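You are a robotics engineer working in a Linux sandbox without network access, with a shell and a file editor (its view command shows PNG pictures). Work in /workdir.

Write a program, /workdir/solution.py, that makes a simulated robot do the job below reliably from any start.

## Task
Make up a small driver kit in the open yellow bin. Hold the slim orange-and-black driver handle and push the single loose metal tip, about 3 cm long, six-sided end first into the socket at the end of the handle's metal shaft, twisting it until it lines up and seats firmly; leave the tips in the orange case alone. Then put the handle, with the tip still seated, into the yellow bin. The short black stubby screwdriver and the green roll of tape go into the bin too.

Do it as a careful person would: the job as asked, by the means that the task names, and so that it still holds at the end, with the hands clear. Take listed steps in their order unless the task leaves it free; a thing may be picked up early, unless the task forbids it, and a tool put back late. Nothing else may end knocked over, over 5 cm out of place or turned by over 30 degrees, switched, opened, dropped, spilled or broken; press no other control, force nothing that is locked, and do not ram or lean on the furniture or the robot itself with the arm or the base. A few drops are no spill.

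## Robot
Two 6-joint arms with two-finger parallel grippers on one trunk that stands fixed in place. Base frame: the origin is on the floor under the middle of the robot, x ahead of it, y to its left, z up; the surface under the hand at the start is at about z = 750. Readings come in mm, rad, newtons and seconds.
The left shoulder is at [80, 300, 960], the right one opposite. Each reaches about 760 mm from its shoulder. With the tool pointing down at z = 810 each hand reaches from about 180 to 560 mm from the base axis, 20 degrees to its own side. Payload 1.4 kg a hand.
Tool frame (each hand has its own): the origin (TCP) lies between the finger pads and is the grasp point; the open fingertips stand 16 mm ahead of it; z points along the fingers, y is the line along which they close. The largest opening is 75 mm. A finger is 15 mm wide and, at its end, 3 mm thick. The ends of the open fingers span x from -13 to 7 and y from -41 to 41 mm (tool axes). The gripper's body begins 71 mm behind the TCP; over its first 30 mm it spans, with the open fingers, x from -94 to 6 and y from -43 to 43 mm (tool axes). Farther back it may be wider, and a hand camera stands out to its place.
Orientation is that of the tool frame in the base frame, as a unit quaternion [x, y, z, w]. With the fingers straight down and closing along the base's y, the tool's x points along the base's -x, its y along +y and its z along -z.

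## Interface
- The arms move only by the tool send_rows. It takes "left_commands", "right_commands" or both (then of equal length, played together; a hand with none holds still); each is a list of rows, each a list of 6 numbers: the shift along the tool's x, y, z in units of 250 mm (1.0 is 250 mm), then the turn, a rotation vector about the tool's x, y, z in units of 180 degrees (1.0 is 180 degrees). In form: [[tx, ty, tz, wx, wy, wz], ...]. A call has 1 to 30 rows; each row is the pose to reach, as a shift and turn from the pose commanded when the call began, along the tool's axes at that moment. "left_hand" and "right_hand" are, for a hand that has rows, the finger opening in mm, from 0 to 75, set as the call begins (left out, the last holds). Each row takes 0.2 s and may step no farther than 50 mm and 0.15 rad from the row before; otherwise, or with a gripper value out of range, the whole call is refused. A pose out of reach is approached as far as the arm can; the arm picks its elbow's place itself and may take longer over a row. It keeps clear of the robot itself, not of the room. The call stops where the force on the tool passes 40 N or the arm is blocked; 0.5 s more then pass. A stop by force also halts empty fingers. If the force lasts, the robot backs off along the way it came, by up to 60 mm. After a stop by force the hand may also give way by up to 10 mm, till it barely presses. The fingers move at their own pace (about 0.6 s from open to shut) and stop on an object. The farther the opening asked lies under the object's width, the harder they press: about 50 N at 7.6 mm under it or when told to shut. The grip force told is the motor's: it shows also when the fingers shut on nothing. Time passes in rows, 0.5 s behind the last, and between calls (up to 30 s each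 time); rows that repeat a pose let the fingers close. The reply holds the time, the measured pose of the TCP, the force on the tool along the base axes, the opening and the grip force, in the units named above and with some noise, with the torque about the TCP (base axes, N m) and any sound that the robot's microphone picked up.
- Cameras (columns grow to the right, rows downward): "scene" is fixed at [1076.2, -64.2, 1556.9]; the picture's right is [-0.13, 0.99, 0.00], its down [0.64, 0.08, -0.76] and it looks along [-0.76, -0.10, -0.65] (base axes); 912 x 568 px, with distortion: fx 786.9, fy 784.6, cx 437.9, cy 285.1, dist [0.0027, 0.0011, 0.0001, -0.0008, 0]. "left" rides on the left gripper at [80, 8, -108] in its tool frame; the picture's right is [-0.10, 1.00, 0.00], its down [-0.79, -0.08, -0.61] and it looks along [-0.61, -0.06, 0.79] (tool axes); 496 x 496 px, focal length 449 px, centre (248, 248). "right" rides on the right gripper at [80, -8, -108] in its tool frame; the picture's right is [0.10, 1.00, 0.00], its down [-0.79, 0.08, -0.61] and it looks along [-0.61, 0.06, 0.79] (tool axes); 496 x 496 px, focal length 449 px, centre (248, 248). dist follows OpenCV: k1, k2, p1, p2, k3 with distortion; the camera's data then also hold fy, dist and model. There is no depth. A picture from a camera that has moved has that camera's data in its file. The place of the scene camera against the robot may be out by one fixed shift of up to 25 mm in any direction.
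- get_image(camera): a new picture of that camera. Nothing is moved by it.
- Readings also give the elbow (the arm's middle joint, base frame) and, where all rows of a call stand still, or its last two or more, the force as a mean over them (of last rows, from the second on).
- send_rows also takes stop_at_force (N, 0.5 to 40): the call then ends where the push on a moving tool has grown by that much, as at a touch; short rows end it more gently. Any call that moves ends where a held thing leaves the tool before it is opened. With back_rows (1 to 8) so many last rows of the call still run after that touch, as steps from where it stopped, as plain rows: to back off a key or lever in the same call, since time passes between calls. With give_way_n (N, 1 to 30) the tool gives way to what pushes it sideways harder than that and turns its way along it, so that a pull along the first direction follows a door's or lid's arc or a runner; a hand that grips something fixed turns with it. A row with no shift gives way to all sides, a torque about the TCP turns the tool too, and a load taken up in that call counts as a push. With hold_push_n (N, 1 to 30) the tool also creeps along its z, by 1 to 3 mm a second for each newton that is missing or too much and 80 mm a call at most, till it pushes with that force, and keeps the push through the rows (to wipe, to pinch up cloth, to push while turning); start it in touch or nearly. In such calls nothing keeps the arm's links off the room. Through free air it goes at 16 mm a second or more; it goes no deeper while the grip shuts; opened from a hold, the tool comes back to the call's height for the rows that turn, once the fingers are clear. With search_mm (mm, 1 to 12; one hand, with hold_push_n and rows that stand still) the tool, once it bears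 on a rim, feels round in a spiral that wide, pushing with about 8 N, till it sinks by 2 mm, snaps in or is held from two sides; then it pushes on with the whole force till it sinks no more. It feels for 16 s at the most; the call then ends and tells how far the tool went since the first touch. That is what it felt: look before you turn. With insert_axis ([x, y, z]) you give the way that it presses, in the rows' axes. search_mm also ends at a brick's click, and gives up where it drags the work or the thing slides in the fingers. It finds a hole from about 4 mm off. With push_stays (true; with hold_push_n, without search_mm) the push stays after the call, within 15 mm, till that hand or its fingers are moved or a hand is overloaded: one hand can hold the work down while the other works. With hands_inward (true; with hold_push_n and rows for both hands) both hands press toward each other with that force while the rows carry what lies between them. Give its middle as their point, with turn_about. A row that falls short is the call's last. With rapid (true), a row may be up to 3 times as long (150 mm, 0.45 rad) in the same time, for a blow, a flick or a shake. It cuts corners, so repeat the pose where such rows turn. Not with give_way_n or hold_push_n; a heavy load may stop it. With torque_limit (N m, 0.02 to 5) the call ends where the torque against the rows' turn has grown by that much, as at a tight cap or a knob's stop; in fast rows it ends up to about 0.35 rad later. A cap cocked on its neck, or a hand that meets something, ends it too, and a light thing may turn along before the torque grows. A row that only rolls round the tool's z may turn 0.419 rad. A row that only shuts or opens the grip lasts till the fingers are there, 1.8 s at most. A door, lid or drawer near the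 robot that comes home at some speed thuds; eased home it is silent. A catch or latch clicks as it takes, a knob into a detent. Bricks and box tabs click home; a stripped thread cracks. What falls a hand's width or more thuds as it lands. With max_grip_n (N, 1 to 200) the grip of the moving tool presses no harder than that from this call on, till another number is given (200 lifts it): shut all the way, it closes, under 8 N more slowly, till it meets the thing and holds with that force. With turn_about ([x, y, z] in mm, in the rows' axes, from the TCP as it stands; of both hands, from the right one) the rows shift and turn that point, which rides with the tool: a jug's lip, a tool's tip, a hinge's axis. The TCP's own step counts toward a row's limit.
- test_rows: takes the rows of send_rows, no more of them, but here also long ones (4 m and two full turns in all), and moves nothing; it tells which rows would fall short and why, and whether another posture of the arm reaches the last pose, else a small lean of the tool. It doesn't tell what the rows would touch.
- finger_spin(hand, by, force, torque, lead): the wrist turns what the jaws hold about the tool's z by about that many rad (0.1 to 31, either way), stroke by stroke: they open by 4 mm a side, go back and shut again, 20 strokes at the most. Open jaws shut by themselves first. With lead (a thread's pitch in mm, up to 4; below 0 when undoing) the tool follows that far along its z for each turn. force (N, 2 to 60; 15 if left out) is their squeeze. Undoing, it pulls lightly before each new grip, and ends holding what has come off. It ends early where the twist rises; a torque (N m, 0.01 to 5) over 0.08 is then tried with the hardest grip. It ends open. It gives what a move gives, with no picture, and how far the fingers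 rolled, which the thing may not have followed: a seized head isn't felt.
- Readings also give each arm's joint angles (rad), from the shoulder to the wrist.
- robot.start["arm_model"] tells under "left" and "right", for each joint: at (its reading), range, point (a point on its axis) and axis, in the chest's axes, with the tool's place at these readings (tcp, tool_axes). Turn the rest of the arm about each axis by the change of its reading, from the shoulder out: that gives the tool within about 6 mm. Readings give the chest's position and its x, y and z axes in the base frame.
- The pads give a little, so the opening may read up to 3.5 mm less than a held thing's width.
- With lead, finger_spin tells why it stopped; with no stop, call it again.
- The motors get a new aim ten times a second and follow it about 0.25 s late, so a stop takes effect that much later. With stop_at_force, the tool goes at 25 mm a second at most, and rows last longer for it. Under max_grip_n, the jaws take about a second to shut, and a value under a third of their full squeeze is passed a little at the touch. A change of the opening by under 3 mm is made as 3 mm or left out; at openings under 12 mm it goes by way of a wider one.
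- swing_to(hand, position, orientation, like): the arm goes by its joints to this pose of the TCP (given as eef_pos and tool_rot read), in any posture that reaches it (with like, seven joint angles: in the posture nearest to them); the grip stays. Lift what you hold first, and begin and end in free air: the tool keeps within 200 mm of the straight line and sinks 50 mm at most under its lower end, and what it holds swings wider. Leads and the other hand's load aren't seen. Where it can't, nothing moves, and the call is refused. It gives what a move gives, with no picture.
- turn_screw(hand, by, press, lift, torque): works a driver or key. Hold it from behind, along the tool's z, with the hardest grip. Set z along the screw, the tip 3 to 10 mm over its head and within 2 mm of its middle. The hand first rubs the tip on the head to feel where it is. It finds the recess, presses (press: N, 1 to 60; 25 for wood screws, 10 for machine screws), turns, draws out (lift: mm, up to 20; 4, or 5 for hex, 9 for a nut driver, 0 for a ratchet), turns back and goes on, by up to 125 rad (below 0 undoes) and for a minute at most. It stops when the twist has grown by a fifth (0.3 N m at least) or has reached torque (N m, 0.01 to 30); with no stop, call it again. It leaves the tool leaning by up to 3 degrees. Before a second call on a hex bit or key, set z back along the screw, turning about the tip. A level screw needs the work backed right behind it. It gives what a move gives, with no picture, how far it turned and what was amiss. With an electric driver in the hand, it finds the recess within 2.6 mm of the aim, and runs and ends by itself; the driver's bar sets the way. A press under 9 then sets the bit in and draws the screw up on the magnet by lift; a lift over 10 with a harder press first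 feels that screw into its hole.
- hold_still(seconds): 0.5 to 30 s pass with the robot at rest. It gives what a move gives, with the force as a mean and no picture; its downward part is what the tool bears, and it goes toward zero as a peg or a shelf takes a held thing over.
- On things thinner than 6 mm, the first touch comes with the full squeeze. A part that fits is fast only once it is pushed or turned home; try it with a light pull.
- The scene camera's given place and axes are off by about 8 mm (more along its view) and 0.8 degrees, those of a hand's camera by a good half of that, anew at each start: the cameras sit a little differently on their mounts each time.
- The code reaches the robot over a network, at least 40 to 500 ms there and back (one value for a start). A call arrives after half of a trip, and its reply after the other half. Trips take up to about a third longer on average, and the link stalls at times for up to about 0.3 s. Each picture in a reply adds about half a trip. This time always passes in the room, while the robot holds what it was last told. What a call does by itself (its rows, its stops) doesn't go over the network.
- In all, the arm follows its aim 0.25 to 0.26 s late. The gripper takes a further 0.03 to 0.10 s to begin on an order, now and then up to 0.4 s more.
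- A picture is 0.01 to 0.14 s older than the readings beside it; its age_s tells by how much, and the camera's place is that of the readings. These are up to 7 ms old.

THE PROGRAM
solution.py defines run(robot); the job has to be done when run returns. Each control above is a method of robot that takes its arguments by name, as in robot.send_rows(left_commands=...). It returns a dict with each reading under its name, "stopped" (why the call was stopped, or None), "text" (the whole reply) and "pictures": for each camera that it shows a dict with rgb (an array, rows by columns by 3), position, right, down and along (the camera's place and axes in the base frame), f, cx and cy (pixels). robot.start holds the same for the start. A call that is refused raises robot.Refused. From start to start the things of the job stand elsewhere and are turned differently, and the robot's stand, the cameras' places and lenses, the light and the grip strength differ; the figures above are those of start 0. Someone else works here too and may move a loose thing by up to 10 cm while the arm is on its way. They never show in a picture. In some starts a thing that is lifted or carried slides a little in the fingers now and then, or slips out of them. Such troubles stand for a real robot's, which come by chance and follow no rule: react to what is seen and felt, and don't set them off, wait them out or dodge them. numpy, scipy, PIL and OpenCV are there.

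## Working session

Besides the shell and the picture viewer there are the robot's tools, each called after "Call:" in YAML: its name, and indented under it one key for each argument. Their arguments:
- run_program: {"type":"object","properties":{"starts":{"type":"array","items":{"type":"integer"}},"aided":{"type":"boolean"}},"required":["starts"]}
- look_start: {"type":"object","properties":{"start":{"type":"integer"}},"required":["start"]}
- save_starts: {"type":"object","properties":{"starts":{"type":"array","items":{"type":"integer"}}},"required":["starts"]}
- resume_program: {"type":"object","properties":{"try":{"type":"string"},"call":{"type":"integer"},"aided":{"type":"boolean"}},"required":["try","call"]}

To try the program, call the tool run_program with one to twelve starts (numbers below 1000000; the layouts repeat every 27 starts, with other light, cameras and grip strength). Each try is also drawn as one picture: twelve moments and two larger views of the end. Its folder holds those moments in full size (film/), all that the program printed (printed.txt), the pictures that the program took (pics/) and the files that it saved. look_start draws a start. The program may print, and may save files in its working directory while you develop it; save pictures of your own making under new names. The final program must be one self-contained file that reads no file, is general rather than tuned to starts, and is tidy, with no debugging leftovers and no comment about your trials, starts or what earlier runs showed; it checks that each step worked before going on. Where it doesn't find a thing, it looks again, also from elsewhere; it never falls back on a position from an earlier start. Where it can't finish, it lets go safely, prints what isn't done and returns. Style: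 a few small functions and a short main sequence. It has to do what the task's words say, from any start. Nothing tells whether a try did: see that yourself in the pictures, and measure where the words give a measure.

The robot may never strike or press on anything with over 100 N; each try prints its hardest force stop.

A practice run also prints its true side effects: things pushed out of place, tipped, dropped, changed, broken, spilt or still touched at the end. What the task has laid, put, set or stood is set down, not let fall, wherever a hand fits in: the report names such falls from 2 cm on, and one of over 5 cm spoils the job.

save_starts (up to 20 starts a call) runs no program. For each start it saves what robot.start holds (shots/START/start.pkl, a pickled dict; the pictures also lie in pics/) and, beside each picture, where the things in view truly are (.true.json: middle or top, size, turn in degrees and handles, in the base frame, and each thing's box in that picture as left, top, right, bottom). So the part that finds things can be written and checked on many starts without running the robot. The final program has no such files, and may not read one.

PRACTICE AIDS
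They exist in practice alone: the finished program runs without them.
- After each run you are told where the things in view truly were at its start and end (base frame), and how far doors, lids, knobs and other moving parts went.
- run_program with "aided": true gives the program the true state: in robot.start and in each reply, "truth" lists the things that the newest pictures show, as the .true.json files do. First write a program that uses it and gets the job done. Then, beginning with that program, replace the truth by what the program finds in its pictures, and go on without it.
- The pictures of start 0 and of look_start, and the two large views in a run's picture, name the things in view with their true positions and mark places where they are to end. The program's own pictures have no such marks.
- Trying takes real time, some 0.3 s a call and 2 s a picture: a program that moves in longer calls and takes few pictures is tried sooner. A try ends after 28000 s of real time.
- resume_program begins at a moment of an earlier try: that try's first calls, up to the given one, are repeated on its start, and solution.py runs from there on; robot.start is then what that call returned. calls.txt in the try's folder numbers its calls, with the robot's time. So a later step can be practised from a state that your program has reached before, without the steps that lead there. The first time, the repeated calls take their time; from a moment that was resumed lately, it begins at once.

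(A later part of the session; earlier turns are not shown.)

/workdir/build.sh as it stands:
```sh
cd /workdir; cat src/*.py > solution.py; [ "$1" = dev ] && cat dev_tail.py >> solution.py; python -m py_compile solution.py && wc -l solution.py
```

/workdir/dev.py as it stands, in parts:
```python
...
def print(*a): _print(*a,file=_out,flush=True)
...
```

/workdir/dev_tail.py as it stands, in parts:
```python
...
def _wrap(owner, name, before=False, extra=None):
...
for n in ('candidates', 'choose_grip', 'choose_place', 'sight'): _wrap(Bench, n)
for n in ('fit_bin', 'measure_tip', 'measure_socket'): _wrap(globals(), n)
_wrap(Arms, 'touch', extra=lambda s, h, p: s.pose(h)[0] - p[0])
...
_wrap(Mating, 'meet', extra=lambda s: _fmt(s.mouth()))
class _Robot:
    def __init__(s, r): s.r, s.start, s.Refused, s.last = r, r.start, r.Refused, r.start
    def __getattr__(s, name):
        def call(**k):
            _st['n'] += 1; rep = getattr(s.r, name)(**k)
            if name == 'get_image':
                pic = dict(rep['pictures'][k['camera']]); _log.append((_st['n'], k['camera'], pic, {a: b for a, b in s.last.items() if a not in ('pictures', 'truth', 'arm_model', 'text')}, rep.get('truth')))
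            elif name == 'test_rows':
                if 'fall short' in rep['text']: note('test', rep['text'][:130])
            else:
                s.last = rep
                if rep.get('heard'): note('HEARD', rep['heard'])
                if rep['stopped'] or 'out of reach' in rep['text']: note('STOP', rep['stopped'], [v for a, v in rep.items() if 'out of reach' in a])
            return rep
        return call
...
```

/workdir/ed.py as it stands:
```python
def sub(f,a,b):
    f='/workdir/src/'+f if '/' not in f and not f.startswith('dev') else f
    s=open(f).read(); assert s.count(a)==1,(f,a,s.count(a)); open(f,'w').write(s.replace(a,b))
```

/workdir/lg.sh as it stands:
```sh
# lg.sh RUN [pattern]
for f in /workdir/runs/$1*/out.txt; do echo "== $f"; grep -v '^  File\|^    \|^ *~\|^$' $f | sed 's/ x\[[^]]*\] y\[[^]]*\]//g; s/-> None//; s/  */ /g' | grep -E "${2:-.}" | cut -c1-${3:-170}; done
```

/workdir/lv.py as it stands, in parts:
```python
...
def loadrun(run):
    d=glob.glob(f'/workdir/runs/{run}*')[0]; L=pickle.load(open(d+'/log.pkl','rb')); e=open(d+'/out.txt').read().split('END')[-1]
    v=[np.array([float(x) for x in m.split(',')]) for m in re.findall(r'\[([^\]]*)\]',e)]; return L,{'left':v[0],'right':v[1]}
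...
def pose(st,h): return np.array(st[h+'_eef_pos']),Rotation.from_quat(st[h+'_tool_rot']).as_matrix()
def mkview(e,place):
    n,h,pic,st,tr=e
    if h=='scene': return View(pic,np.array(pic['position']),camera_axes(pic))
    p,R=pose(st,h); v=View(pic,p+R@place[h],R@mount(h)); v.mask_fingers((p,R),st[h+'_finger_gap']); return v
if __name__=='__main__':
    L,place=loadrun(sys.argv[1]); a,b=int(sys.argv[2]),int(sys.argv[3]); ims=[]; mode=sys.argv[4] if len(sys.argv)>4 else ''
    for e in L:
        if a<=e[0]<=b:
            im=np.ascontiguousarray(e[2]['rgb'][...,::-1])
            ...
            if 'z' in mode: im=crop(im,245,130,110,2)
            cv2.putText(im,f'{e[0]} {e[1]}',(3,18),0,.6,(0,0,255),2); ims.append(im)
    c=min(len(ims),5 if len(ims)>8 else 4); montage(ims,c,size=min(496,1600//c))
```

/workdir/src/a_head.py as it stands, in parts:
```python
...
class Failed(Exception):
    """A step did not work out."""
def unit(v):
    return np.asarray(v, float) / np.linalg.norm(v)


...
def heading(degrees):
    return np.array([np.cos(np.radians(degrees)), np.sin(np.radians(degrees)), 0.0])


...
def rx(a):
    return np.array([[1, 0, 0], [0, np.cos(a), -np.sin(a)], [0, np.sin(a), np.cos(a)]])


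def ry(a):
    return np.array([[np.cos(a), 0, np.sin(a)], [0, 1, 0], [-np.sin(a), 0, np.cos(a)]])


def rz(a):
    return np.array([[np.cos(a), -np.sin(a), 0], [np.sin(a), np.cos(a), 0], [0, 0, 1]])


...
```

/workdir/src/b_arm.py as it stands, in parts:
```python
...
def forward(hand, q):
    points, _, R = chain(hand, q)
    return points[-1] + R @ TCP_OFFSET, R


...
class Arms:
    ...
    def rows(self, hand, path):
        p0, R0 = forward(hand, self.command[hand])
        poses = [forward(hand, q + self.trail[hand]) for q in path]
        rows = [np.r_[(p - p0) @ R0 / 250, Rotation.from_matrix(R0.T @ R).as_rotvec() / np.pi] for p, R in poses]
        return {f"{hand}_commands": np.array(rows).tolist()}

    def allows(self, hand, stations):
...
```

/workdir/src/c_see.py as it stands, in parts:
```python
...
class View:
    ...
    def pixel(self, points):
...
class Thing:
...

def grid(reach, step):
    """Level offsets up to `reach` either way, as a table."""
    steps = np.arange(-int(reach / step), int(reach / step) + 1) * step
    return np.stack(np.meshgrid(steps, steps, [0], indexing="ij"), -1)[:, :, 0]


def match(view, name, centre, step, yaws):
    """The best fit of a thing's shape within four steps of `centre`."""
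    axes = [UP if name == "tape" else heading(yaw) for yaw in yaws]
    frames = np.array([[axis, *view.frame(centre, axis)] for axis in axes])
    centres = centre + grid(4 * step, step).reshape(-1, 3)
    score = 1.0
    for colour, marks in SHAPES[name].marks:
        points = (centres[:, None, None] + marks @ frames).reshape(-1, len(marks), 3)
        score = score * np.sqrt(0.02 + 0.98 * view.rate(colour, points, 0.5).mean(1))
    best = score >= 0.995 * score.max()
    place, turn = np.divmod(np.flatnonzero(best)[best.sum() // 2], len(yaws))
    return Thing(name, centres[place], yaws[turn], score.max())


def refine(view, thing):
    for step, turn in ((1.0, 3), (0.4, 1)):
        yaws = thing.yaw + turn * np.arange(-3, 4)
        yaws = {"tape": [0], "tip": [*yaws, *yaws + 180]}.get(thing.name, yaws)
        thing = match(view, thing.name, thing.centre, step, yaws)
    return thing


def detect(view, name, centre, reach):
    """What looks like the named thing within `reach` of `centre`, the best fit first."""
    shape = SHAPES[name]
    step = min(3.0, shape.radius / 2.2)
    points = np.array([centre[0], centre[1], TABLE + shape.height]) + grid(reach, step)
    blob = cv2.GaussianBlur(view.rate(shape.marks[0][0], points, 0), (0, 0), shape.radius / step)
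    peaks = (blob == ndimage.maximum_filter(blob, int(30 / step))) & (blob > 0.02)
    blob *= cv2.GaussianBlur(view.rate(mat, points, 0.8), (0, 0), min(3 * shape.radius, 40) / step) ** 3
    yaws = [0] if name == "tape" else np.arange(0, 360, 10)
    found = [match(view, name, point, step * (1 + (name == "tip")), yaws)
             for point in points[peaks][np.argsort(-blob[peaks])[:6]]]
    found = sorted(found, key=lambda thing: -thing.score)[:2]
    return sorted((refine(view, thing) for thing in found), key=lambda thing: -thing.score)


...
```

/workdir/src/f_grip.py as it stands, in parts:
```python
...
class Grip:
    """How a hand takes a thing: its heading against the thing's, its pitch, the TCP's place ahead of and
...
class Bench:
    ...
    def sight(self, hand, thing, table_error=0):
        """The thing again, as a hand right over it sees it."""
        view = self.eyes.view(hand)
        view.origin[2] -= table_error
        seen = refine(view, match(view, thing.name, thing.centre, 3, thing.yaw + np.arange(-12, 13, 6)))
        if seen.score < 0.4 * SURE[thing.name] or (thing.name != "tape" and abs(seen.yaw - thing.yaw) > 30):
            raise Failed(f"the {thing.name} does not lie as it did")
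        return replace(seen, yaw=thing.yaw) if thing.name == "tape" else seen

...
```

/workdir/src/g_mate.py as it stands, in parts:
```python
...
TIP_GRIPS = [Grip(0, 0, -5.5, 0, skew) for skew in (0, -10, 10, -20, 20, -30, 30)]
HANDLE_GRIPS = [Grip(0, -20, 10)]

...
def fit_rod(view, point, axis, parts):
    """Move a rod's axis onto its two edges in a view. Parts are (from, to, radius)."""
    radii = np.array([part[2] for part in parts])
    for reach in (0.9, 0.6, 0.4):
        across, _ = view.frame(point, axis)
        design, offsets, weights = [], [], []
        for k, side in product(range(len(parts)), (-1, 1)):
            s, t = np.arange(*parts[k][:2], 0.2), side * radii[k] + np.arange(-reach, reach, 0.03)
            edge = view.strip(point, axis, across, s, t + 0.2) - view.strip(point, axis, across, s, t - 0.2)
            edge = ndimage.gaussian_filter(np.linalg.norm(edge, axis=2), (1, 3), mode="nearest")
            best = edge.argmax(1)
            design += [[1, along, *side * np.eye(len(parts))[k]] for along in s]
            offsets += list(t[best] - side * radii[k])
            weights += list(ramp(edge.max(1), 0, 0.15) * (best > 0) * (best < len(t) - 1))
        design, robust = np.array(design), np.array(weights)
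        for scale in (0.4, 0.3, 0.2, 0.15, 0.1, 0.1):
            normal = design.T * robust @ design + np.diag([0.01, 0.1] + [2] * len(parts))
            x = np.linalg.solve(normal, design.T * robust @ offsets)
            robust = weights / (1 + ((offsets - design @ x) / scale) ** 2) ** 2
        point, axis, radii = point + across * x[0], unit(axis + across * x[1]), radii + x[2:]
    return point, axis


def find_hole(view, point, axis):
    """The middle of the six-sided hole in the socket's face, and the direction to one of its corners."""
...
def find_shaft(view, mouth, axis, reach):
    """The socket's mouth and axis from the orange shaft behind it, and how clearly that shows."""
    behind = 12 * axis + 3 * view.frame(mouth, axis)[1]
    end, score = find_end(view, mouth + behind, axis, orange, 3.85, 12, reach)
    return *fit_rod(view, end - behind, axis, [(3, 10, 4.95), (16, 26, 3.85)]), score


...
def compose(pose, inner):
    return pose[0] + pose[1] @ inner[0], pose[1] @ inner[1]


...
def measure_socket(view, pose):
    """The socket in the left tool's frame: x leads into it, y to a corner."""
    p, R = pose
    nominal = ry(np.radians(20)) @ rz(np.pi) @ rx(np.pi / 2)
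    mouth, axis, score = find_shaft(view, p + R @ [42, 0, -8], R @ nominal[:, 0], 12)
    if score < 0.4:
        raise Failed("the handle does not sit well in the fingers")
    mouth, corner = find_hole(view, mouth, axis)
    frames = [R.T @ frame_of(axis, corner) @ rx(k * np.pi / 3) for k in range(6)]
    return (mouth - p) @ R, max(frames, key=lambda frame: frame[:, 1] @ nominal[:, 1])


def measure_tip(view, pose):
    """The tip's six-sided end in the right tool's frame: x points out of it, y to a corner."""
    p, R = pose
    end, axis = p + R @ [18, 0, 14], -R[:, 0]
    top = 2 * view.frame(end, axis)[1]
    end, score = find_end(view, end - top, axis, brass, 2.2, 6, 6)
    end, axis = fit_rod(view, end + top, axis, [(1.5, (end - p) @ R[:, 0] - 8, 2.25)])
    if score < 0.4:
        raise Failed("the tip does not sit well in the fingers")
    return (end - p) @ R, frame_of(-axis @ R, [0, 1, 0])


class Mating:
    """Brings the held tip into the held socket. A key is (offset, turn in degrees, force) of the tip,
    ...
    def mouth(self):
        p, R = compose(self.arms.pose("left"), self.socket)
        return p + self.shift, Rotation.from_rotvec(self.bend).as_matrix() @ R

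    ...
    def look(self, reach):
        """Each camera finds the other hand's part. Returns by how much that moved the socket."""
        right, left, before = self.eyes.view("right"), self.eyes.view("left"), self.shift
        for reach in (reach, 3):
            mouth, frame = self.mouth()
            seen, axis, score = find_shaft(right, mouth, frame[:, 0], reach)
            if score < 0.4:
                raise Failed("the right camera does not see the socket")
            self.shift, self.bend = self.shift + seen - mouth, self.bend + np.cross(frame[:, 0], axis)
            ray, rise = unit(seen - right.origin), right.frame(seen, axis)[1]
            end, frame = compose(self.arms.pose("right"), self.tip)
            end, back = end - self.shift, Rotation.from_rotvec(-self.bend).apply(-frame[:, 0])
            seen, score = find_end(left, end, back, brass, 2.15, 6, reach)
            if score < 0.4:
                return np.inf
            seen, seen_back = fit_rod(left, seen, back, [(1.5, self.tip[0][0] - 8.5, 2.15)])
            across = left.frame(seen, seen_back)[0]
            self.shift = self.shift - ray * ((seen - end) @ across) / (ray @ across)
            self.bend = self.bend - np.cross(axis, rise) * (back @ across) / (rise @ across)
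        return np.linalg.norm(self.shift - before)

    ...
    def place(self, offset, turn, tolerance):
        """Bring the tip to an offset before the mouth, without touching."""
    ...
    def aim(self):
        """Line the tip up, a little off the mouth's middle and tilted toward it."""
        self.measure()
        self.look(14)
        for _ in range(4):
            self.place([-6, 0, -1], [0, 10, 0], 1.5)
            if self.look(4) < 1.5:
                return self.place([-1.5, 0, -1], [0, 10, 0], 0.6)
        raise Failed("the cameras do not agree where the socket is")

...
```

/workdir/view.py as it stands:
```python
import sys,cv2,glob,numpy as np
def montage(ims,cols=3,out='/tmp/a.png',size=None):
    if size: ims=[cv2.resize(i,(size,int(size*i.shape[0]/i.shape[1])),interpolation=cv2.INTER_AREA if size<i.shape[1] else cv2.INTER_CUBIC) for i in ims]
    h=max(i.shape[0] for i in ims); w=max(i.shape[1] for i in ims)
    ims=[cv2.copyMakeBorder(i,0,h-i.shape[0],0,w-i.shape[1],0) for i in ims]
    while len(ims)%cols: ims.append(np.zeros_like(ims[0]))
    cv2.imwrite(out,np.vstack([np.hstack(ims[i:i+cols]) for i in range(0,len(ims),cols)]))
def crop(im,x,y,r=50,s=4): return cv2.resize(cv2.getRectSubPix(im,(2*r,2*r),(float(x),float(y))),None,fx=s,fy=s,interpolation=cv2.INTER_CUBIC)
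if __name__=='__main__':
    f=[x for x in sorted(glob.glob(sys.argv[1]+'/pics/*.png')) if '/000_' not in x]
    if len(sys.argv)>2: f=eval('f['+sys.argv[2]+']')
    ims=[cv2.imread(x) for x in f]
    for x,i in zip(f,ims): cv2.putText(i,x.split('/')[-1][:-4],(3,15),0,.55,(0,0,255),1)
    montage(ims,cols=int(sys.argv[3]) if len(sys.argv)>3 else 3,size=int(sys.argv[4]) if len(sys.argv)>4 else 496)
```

```bash
cd /workdir; sh lg.sh 024 | tail -n +24; python lv.py 024 45 100
```

```text
 [46] touch right [ 424.1 -218.1 765. ] [-0.8 -0.2 -1.5]
 [47] sight right tip[ 423.6 -212.6] 95 s0.96 -1.50 -> tip[ 424.2 -203.4] 103 s0.40 
 [48] touch right [ 425.4 -208.8 763.5] [0.5 0.5 0.1]
 [49] sight right tip[ 424.2 -203.4] 103 s0.40 -1.40 -> tip[ 425.8 -212.4] 93 s0.50 
 [50] touch right [ 426.1 -217.9 763.6] [-0.3 0.1 0.1]
 [51] sight right tip[ 425.8 -212.4] 93 s0.50 -1.30 -> tip[ 425.4 -212. ] 95 s0.68 
 [52] set_gap right 0 2.7
[54] measure_socket [450.7 139.2 834.6] -> [36.6 0.1 -6. ] 
[55] measure_tip [ 422.4 -216.5 825.1] -> [17.8 0.3 14. ] 
[58] test right hand would fall short: row 16, 17, 18, 19 (row 16: joint 6 at its end (1 is at the shoulder); short by 8.0 mm and 3.037 rad;
[59] test right hand would fall short: row 19, 20, 21, 22, 23, 24, 25 (row 19: joint 6 at its end (1 is at the shoulder); short by 9.0 mm an
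[59] !! meet Failed('the right arm has no way to [296. -29. 868.]')
[59] Traceback (most recent call last):
<run_path>.Failed: the right arm has no way to [296. -29. 868.]
[59] END {'left': array([ 78.9, 5. , -101.4]), 'right': array([ 75.4, -3.9, -99.6])} 14
```

View /tmp/a.png

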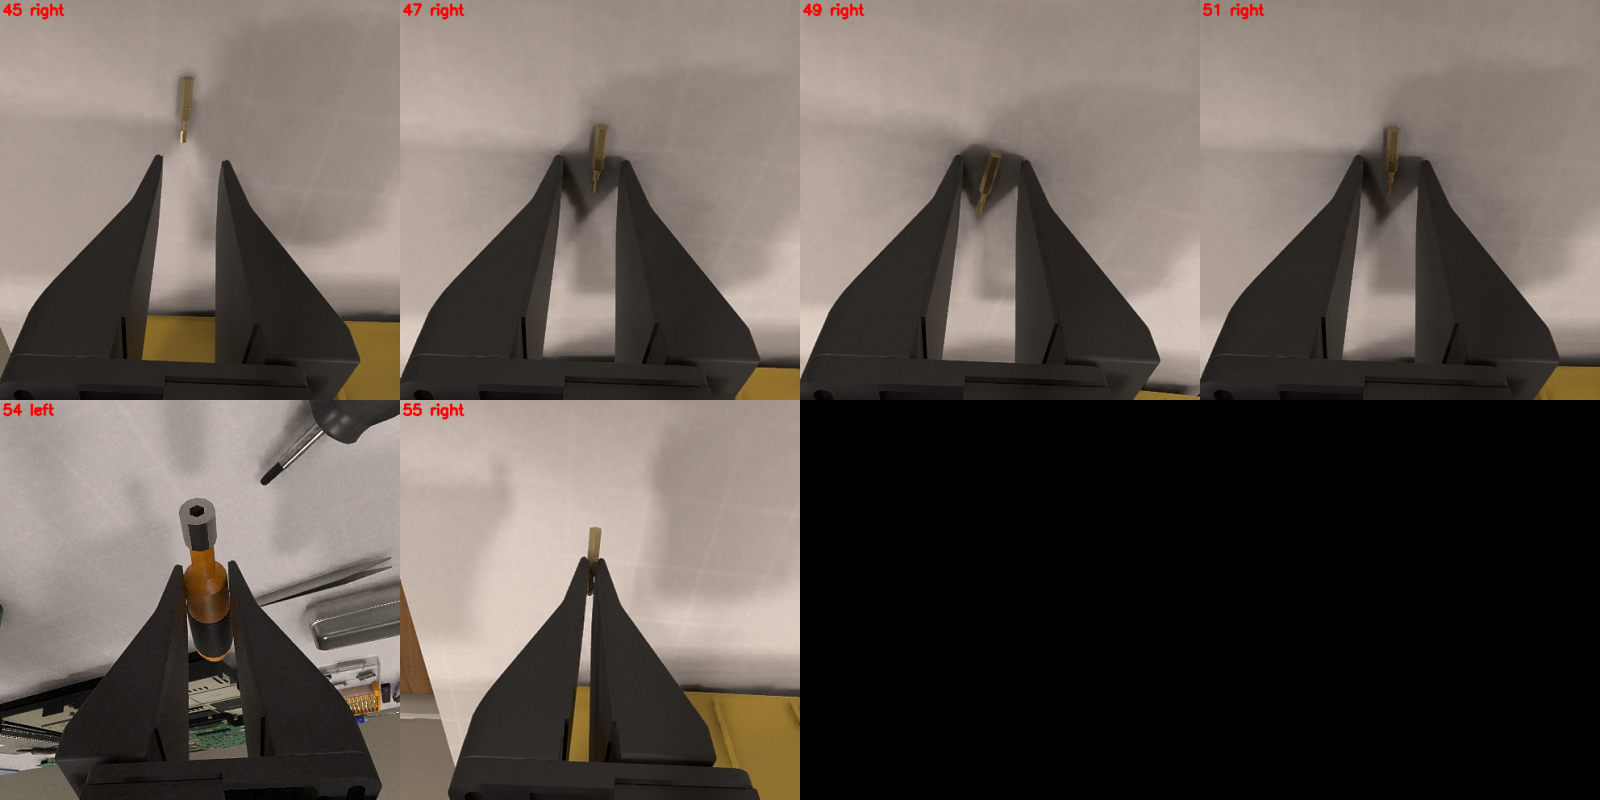

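```bash
cd /workdir; python - <<'E'
from ed import sub
sub('b_arm.py','''        poses = [forward(hand, q + self.trail[hand]) for q in path]
        rows = [np.r_[(p - p0) @ R0 / 250, Rotation.from_matrix(R0.T @ R).as_rotvec() / np.pi] for p, R in poses]
        return {f"{hand}_commands": np.array(rows).tolist()}
''','''        rows, last = [], np.zeros(3)
        for q in path:
            p, R = forward(hand, q + self.trail[hand])
            turn = Rotation.from_matrix(R0.T @ R).as_rotvec() / np.pi
            last = turn - 2 * unit(turn) if np.linalg.norm(turn - last) > 1 else turn
            rows.append([*(p - p0) @ R0 / 250, *last])
        return {f"{hand}_commands": np.array(rows).tolist()}
''')
sub('c_see.py','''def match(view, name, centre, step, yaws):
    """The best fit of a thing's shape within four steps of `centre`."""''','''def match(view, name, centre, reach, step, yaws):
    """The best fit of a thing's shape within `reach` of `centre`."""''')
sub('c_see.py','grid(4 * step, step)','grid(reach, step)')
sub('c_see.py','match(view, thing.name, thing.centre, step, yaws)','match(view, thing.name, thing.centre, 4 * step, step, yaws)')
sub('c_see.py','''    found = [match(view, name, point, step * (1 + (name == "tip")), yaws)
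             for point in points[peaks][np.argsort(-blob[peaks])[:6]]]''','''    found = [match(view, name, point, 4 * step + 2, max(step, 1.5), yaws)
             for point in points[peaks][np.argsort(-blob[peaks])[:6]]]''')
sub('f_grip.py','match(view, thing.name, thing.centre, 3, thing.yaw + np.arange(-12, 13, 6))','match(view, thing.name, thing.centre, 15, 1, thing.yaw + np.arange(-12, 13, 6))')
sub('g_mate.py','Grip(0, -20, 10)','Grip(0, -20, 7)')
sub('g_mate.py','p + R @ [42, 0, -8]','p + R @ [40, 0, -7.5]')
E
sh build.sh dev
```

```text
1215 solution.py
```

Call:
run_program:
  starts: [0]
  aided: true

```text
start 0: the program ran to its end; ended at 92 s after 62 calls; force stops 0; side effects: bit is still touched; bit handle is still touched; picture: runs/025_start0/film.png
truly, at the start (base frame, mm): bit handle middle [470.0, 0.0, 759.0], turned -90.0 degrees; parts bin middle [507.0, -428.0, 816.0], turned 91.0 degrees; insulating tape middle [485.0, -86.0, 759.0], turned -180.0 degrees; stubby screwdriver middle [458.0, 200.0, 766.0], turned -57.0 degrees; T10 star bit middle [430.0, -215.0, 752.0], turned -90.0 degrees; tweezers leg middle [602.0, 153.0, 754.0], turned to -0.0 degrees (shut 0.0, open 6.0); small plastic cup middle [650.0, 380.0, 772.0], turned 90.0 degrees; tweezers middle [608.0, 156.0, 754.0], turned 90.0 degrees; steel parts dish middle [680.0, 200.0, 759.0], turned 86.0 degrees; soldering iron plug middle [665.0, -570.0, 807.0], turned 90.0 degrees; soldering iron cord middle [781.0, -377.0, 778.0]; disc drive tray middle [783.0, -404.0, 764.0], slid to 0.0 (shut 0.0, open 95.0); laptop bottom shell middle [781.0, -117.0, 775.0], turned 90.0 degrees; disc drive middle [794.0, -407.0, 765.0], turned 97.0 degrees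; palm rest middle [802.0, -411.0, 756.0], turned 90.0 degrees; laptop display middle [796.0, -131.0, 758.0], turned 90.0 degrees
truly, at the end (base frame, mm): bit handle middle [420.0, -88.0, 827.0], turned -131.0 degrees; parts bin middle [507.0, -428.0, 816.0], turned 91.0 degrees; insulating tape middle [485.0, -86.0, 759.0], turned -180.0 degrees; stubby screwdriver middle [458.0, 200.0, 766.0], turned -57.0 degrees; T10 star bit middle [349.0, -27.0, 838.0], turned -129.0 degrees; tweezers middle [608.0, 156.0, 754.0], turned 90.0 degrees; tweezers leg middle [602.0, 153.0, 754.0], turned to -0.0 degrees (shut 0.0, open 6.0); laptop bottom shell middle [781.0, -117.0, 775.0], turned 90.0 degrees; laptop display middle [796.0, -131.0, 758.0], turned 90.0 degrees
truly, parts that move: tweezers leg turns from 0 (shut) to 6 (open) degrees: -0 at the start, -0 to -0 on the way, -0 at the end; disc drive tray slides from 0 (shut) to 95 (open) mm: 0 at the start, 0 to 0 on the way, 0 at the end; bench socket switch turns from -14 (shut) to 14 (open) degrees: -14 at the start, -14 to -14 on the way, -14 at the end; disc drive eject button slides from 0 (shut) to 2 (open) mm: -0 at the start, -0 to -0 on the way, -0 at the end; bit case lid turns from 0 (shut) to 180 (open) degrees: 180 at the start, 180 to 180 on the way, 180 at the end
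```

```bash
cd /workdir; sh lg.sh 025 | tail -n +24; python lv.py 025 50 100; cp /tmp/a.png /tmp/b.png; ls runs/025*/film | tail -3
```

```text
 [46] touch right [ 424.3 -217.9 765. ] [-1. 0.1 -1.1]
 [47] sight right tip[ 423.8 -212.4] 455 s0.96 -1.10 -> tip[ 425.2 -212. ] 454 s0.75 
 [48] set_gap right 0 3.1
[50] measure_socket [450.5 139. 834.1] -> [40.9 -0.2 -7.8] 
[51] measure_tip [ 420. -217.5 824.6] -> [18. 0.2 14. ] 
[58] meet [382.6 -50.1 831.8]
[59] measure_socket [417. -73. 836.9] -> [40.8 -0.1 -7.8] 
[60] measure_tip [345.1 -32.6 842.7] -> [18. 0.3 14. ] 
[62] !! look Failed('the right camera does not see the socket')
[62] Traceback (most recent call last):
<run_path>.Failed: the right camera does not see the socket
[62] END {'left': array([ 78.9, 5. , -101.4]), 'right': array([ 75.4, -3.9, -99.6])} 12
09_82s.png
10_87s.png
11_92s.png
```

View /tmp/a.png

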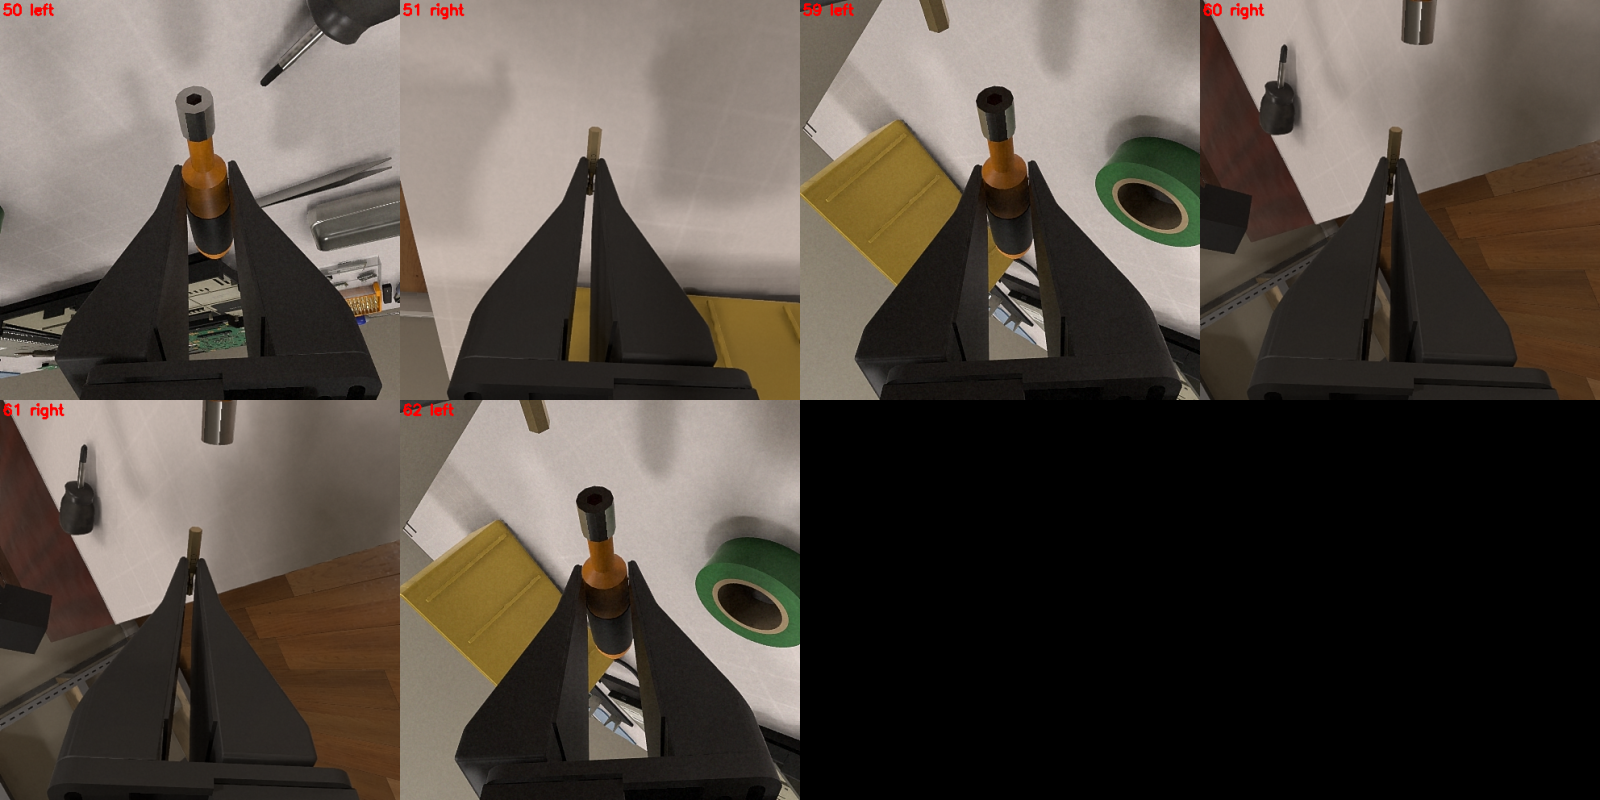

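```bash
cd /workdir; python - <<'E'
from ed import sub
sub('g_mate.py','''        """Each camera finds the other hand's part. Returns by how much that moved the socket."""''','''        """Each camera finds the other hand's part. Returns by how much that moved the socket,
        or infinity where the right camera does not see it."""''')
sub('g_mate.py','''            if score < 0.4:
                raise Failed("the right camera does not see the socket")
''','''            if score < 0.65:
                return np.inf
''')
sub('g_mate.py','''            if score < 0.4:
                return np.inf
            seen, seen_back''','''            if score < 0.4:
                return reach
            seen, seen_back''')
sub('g_mate.py','''        self.look(14)
        for _ in range(4):
            self.place([-6, 0, -1], [0, 10, 0], 1.5)
            if self.look(4) < 1.5:''','''        for apart in (18, 12, 6, 0):
            self.place([-apart, 0, -1], [0, 10, 0], 3)
            if self.look(16) < np.inf:
                break
        for _ in range(4):
            self.place([-6, 0, -1], [0, 10, 0], 1.5)
            if self.look(8) < 1.5:''')
sub('c_see.py','''    return Thing(name, centres[place], yaws[turn], score.max())''','''    return Thing(name, centres[place], yaws[turn] % 360, score.max())''')
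sub('f_grip.py','''(thing.name != "tape" and abs(seen.yaw - thing.yaw) > 30)''','''(thing.name != "tape" and heading(seen.yaw) @ heading(thing.yaw) < 0)''')
sub('dev_tail.py',"""for n in ('fit_bin', 'measure_tip', 'measure_socket'): _wrap(globals(), n)""","""_wrap(globals(), 'fit_bin')
_wrap(Mating, 'measure', extra=lambda s: f'socket {s.socket[0]} {np.degrees(Rotation.from_matrix((ry(np.radians(20)) @ rz(np.pi) @ rx(np.pi / 2)).T @ s.socket[1]).as_rotvec())} tip {s.tip[0]} {np.degrees(Rotation.from_matrix(s.tip[1]).as_rotvec())}')""")
E
sh build.sh dev; sed -n 50,62p runs/025*/calls.txt | cut -c1-100
```

```text
1220 solution.py
50 70.9 s get_image
51 72.2 s get_image
52 73.3 s test_rows
53 76.5 s send_rows
54 76.8 s test_rows
55 81.7 s send_rows
56 85.7 s send_rows
57 86.9 s send_rows
58 89.1 s send_rows
59 89.4 s get_image
60 91.0 s get_image
61 91.5 s get_image
62 92.0 s get_image
```

Call:
run_program:
  starts: [0]
  aided: true

```text
start 0: the program ran to its end; ended at 129 s after 81 calls; force stops 0; side effects: bit is still touched; bit handle is still touched; picture: runs/026_start0/film.png
truly, at the start (base frame, mm): bit handle middle [470.0, 0.0, 759.0], turned -90.0 degrees; parts bin middle [507.0, -428.0, 816.0], turned 91.0 degrees; insulating tape middle [485.0, -86.0, 759.0], turned -180.0 degrees; stubby screwdriver middle [458.0, 200.0, 766.0], turned -57.0 degrees; T10 star bit middle [430.0, -215.0, 752.0], turned -90.0 degrees; tweezers leg middle [602.0, 153.0, 754.0], turned to -0.0 degrees (shut 0.0, open 6.0); small plastic cup middle [650.0, 380.0, 772.0], turned 90.0 degrees; tweezers middle [608.0, 156.0, 754.0], turned 90.0 degrees; steel parts dish middle [680.0, 200.0, 759.0], turned 86.0 degrees; soldering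 iron plug middle [665.0, -570.0, 807.0], turned 90.0 degrees; soldering iron cord middle [781.0, -377.0, 778.0]; disc drive tray middle [783.0, -404.0, 764.0], slid to 0.0 (shut 0.0, open 95.0); laptop bottom shell middle [781.0, -117.0, 775.0], turned 90.0 degrees; disc drive middle [794.0, -407.0, 765.0], turned 97.0 degrees; palm rest middle [802.0, -411.0, 756.0], turned 90.0 degrees; laptop display middle [796.0, -131.0, 758.0], turned 90.0 degrees
truly, at the end (base frame, mm): bit handle middle [408.0, -84.0, 821.0], turned -129.0 degrees; parts bin middle [507.0, -428.0, 816.0], turned 91.0 degrees; insulating tape middle [485.0, -86.0, 759.0], turned -180.0 degrees; stubby screwdriver middle [458.0, 200.0, 766.0], turned -57.0 degrees; T10 star bit middle [392.0, -58.0, 841.0], turned -132.0 degrees; tweezers middle [608.0, 156.0, 754.0], turned 90.0 degrees; tweezers leg middle [602.0, 153.0, 754.0], turned to -0.0 degrees (shut 0.0, open 6.0); laptop bottom shell middle [781.0, -117.0, 775.0], turned 90.0 degrees; laptop display middle [796.0, -131.0, 758.0], turned 90.0 degrees
truly, parts that move: tweezers leg turns from 0 (shut) to 6 (open) degrees: -0 at the start, -0 to -0 on the way, -0 at the end; disc drive tray slides from 0 (shut) to 95 (open) mm: 0 at the start, 0 to 0 on the way, 0 at the end; bench socket switch turns from -14 (shut) to 14 (open) degrees: -14 at the start, -14 to -14 on the way, -14 at the end; disc drive eject button slides from 0 (shut) to 2 (open) mm: -0 at the start, -0 to -0 on the way, -0 at the end; bit case lid turns from 0 (shut) to 180 (open) degrees: 180 at the start, 180 to 180 on the way, 180 at the end
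```

```bash
cd /workdir; sh lg.sh 026 . 220 | tail -n +27; python lv.py 026 60 100
```

```text
 [49] sight right tip[ 424.8 -211.2] 93 s0.74 -1.50 -> tip[ 425.4 -211.8] 95 s0.62 
 [50] set_gap right 0 2.7
[53] measure socket [39.9 -0.2 -7.5] [-1. -0.1 0. ] tip [15.4 0.3 14. ] [ 0. -0. -0.]
[60] meet [383.2 -49.8 834.2]
[62] measure socket [39.8 -0.1 -7.4] [-0.8 0. -0. ] tip [15.4 0.3 14. ] [ 0. -0. -0.1]
[63] place (-18, 0, -1) (0, 10, 0) 3 off [-18.2 1.5 0.2] [] gap 2.7
[65] look 16 -> inf shift [0. 0. 0.] bend [0. 0. 0.] off [-18.2 1.5 0.2]
[66] place (-12, 0, -1) (0, 10, 0) 3 off [-12. 2.3 0.4] [] gap 2.7
[68] look 16 -> 9.87 shift [ 5.3 -2.7 -7.9] bend [-1.4 -1.7 0.8] off [-17.4 -3.1 -6.5]
[70] place (-6, 0, -1) (0, 10, 0) 1.50 off [-5.8 0.3 -0.2] [] gap 2.7
[72] look 8 -> 1.17 shift [ 4.8 -2.5 -8.9] bend [-1.1 -1.3 1.2] off [-5.2 -0.5 -0.8]
[76] place (-1.50, 0, -1) (0, 10, 0) 0.60 off [-1.1 0.5 -1.1] [] gap 2.7
[77] press (0.50, 0, -1) (0, 10, 0) (0, 0, 0) 3 off [-0.1 -0.2 -0.9] [] gap 2.7
[78] press (0, 0, -1) (0, 10, 0) (1.50, 0, 0) 5 off [ 0.7 -1.1 -1.4] [] gap 2.7
[79] press (0.30, 0, 0) (0, 10, 0) (1.50, 0, 1.20) off [ 0.7 -1.1 -0.1] [] gap 2.7
[80] press (0.50, 0, 0) (0, 0, 0) (1.50, 0, 0.50) 10 off [ 9.5 -7.5 2.4] [] gap 2.7
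[81] press (9.48, 0, 0) (6, 0, 0) (3, 0, 0) off [ 36.1 -15.6 -6.3] [] gap 2.7
[81] Traceback (most recent call last):
<run_path>.Failed: the tip did not enter the socket
[81] END {'left': array([ 78.9, 5. , -101.4]), 'right': array([ 75.4, -3.9, -99.6])} 14
```

View /tmp/a.png

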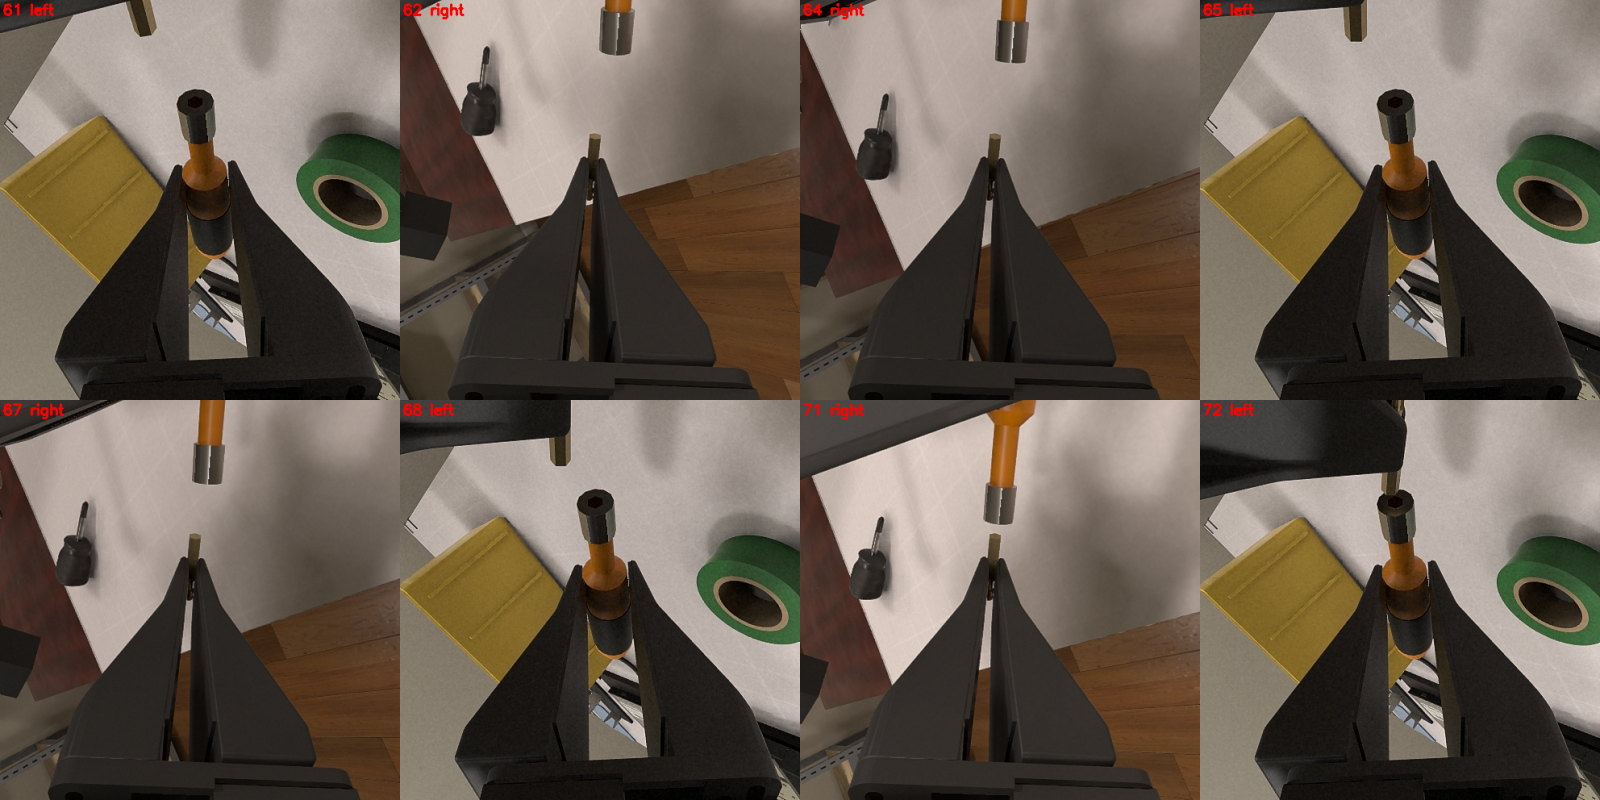

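```bash
cd /workdir; python - <<'E'
from ed import sub
sub('dev_tail.py',"""class _Robot:""","""_look = Mating.look
def _look2(s, reach):
    r = _look(s, reach); m = s.mouth(); t = compose(s.arms.pose('right'), s.tip)
    back = Rotation.from_rotvec(-s.bend).as_matrix()
    _log.append((_st['n'], 'geo', {'right': (m, t), 'left': (compose(s.arms.pose('left'), s.socket), (t[0] - s.shift, back @ t[1]))}, None, None)); return r
Mating.look = _look2
class _Robot:""")
sub('/workdir/lv.py',"if a<=e[0]<=b:","if a<=e[0]<=b and e[1]!='geo':")
E
cat > geo.py <<'E'
from lv import *
def draw(e,place,m,t,r=60,k=4):
    v=mkview(e,place); c=v.pixel(m[0][None])[0]; c=np.round(c)+[0,10*(1 if e[1]=='right' else -1)]
    im=np.ascontiguousarray(e[2]['rgb'][...,::-1]); im=(255*(im/255.)**.6).astype(np.uint8); im=crop(im,c[0],c[1],r,k)
    P=lambda X:((v.pixel(np.array(X))-c+r-.5+.5)*k-.5).round().astype(np.int32)
    def hexa(F,x,R): return [F[0]+F[1]@[x,R*np.cos(a),R*np.sin(a)] for a in np.arange(6)*np.pi/3]
    def circ(F,x,R): return [F[0]+F[1]@[x,R*np.cos(a),R*np.sin(a)] for a in np.arange(24)*np.pi/12]
    cv2.polylines(im,[P(hexa(m,0,2.45)),P(circ(m,0,5)),P(circ(m,11,5))],True,(0,255,0),1); cv2.polylines(im,[P(hexa(t,0,2.3)),P(hexa(t,-8,2.3))],True,(255,0,255),1)
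    cv2.putText(im,f'{e[0]} {e[1]}',(3,18),0,.6,(0,0,255),2); return im
if __name__=='__main__':
    L,place=loadrun(sys.argv[1]); ims=[]; G=[i for i,e in enumerate(L) if e[1]=='geo']
    for i in eval('G['+sys.argv[2]+']'):
        for e in L[i-2:i]: ims.append(draw(e,place,*L[i][2][e[1]]))
    montage(ims,min(4,len(ims)),size=400)
E
python - <<'E'
from geo import *
L,place=loadrun('026'); E={e[0]:e for e in L}
v=mkview(E[61],place); S=measure_socket(v,pose(E[61][3],'left')); T=measure_tip(mkview(E[62],place),pose(E[62][3],'right'))
shift=np.array([4.8,-2.5,-8.9]); B=Rotation.from_rotvec(np.radians([-1.1,-1.3,1.2])).as_matrix()
m=compose(pose(E[72][3],'left'),S); t=compose(pose(E[72][3],'right'),T)
ims=[draw(E[71],place,(m[0]+shift,B@m[1]),t),draw(E[72],place,m,(t[0]-shift,B.T@t[1]))]
for n in (47,49,53): ims.append(np.clip(crop(np.ascontiguousarray(E[n][2]['rgb'][...,::-1]),245,200,60,4)*1.6,0,255).astype(np.uint8))
montage(ims,3)
E
```

```text
(no output)
```

View /tmp/a.png

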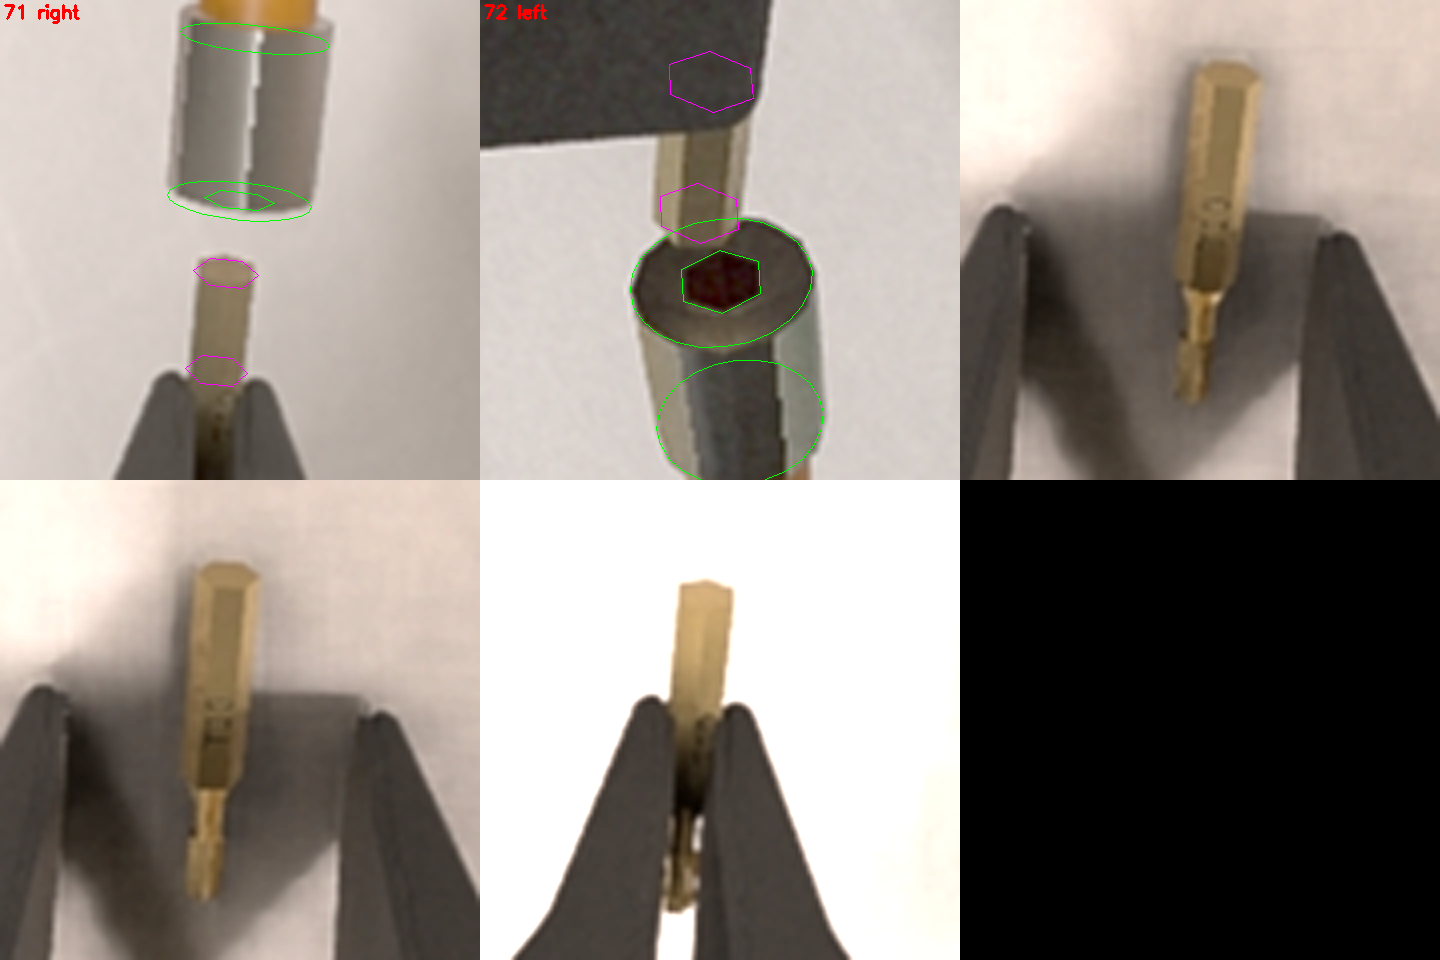

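```bash
cd /workdir; python - <<'E'
from ed import sub
sub('g_mate.py','''    return point, axis


def find_hole''','''    return point, axis, radii


def find_hole''')
sub('g_mate.py','''    return *fit_rod(view, end - behind, axis, [(3, 10, 4.95), (16, 26, 3.85)]), score''','''    return *fit_rod(view, end - behind, axis, [(3, 10, 4.95), (16, 26, 3.85)])[:2], score''')
sub('g_mate.py','''    end, axis = fit_rod(view, end + top, axis, [(1.5, (end - p) @ R[:, 0] - 8, 2.25)])
''','''    end, axis, (radius,) = fit_rod(view, end + top, axis, [(1.5, (end - p) @ R[:, 0] - 8, 2.15)])
    print(round(radius, 3), end=' ')
''')
sub('g_mate.py','seen, seen_back = fit_rod','seen, seen_back, _ = fit_rod')
E
python - <<'E'
from geo import *
for run,ns in (('024',(55,)),('025',(51,60,61)),('026',(53,62,64,67,71))):
    L,place=loadrun(run); E={e[0]:e for e in L}
    for n in ns: T=measure_tip(mkview(E[n],place),pose(E[n][3],'right')); print(run,n,T[0],E[n][3]['right_finger_gap'],E[n][3]['right_finger_force'])
E
grep -h -i "gap" runs/01[0-6]*/out.txt runs/01[0-6]*/printed.txt 2>/dev/null | head -5 | cut -c1-200
```

```text
2.018 024 55 [17.8  0.3 14. ] 2.7 49.3
2.271 025 51 [18.   0.2 14. ] 3.1 50.1
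2.25 025 60 [18.   0.3 14. ] 3.1 50.1
2.248 025 61 [18.   0.3 14. ] 3.1 50.1
2.02 026 53 [15.2  0.3 14. ] 2.7 49.5
1.999 026 62 [15.4  0.3 14. ] 2.7 50.0
2.004 026 64 [15.4  0.3 14. ] 2.7 50.0
2.007 026 67 [15.4  0.3 14. ] 2.7 50.2
2.01 026 71 [15.2  0.3 14. ] 2.7 50.1
left_finger_gap: 17.6
left_finger_gap: 17.6
right_finger_gap: 3.1
```

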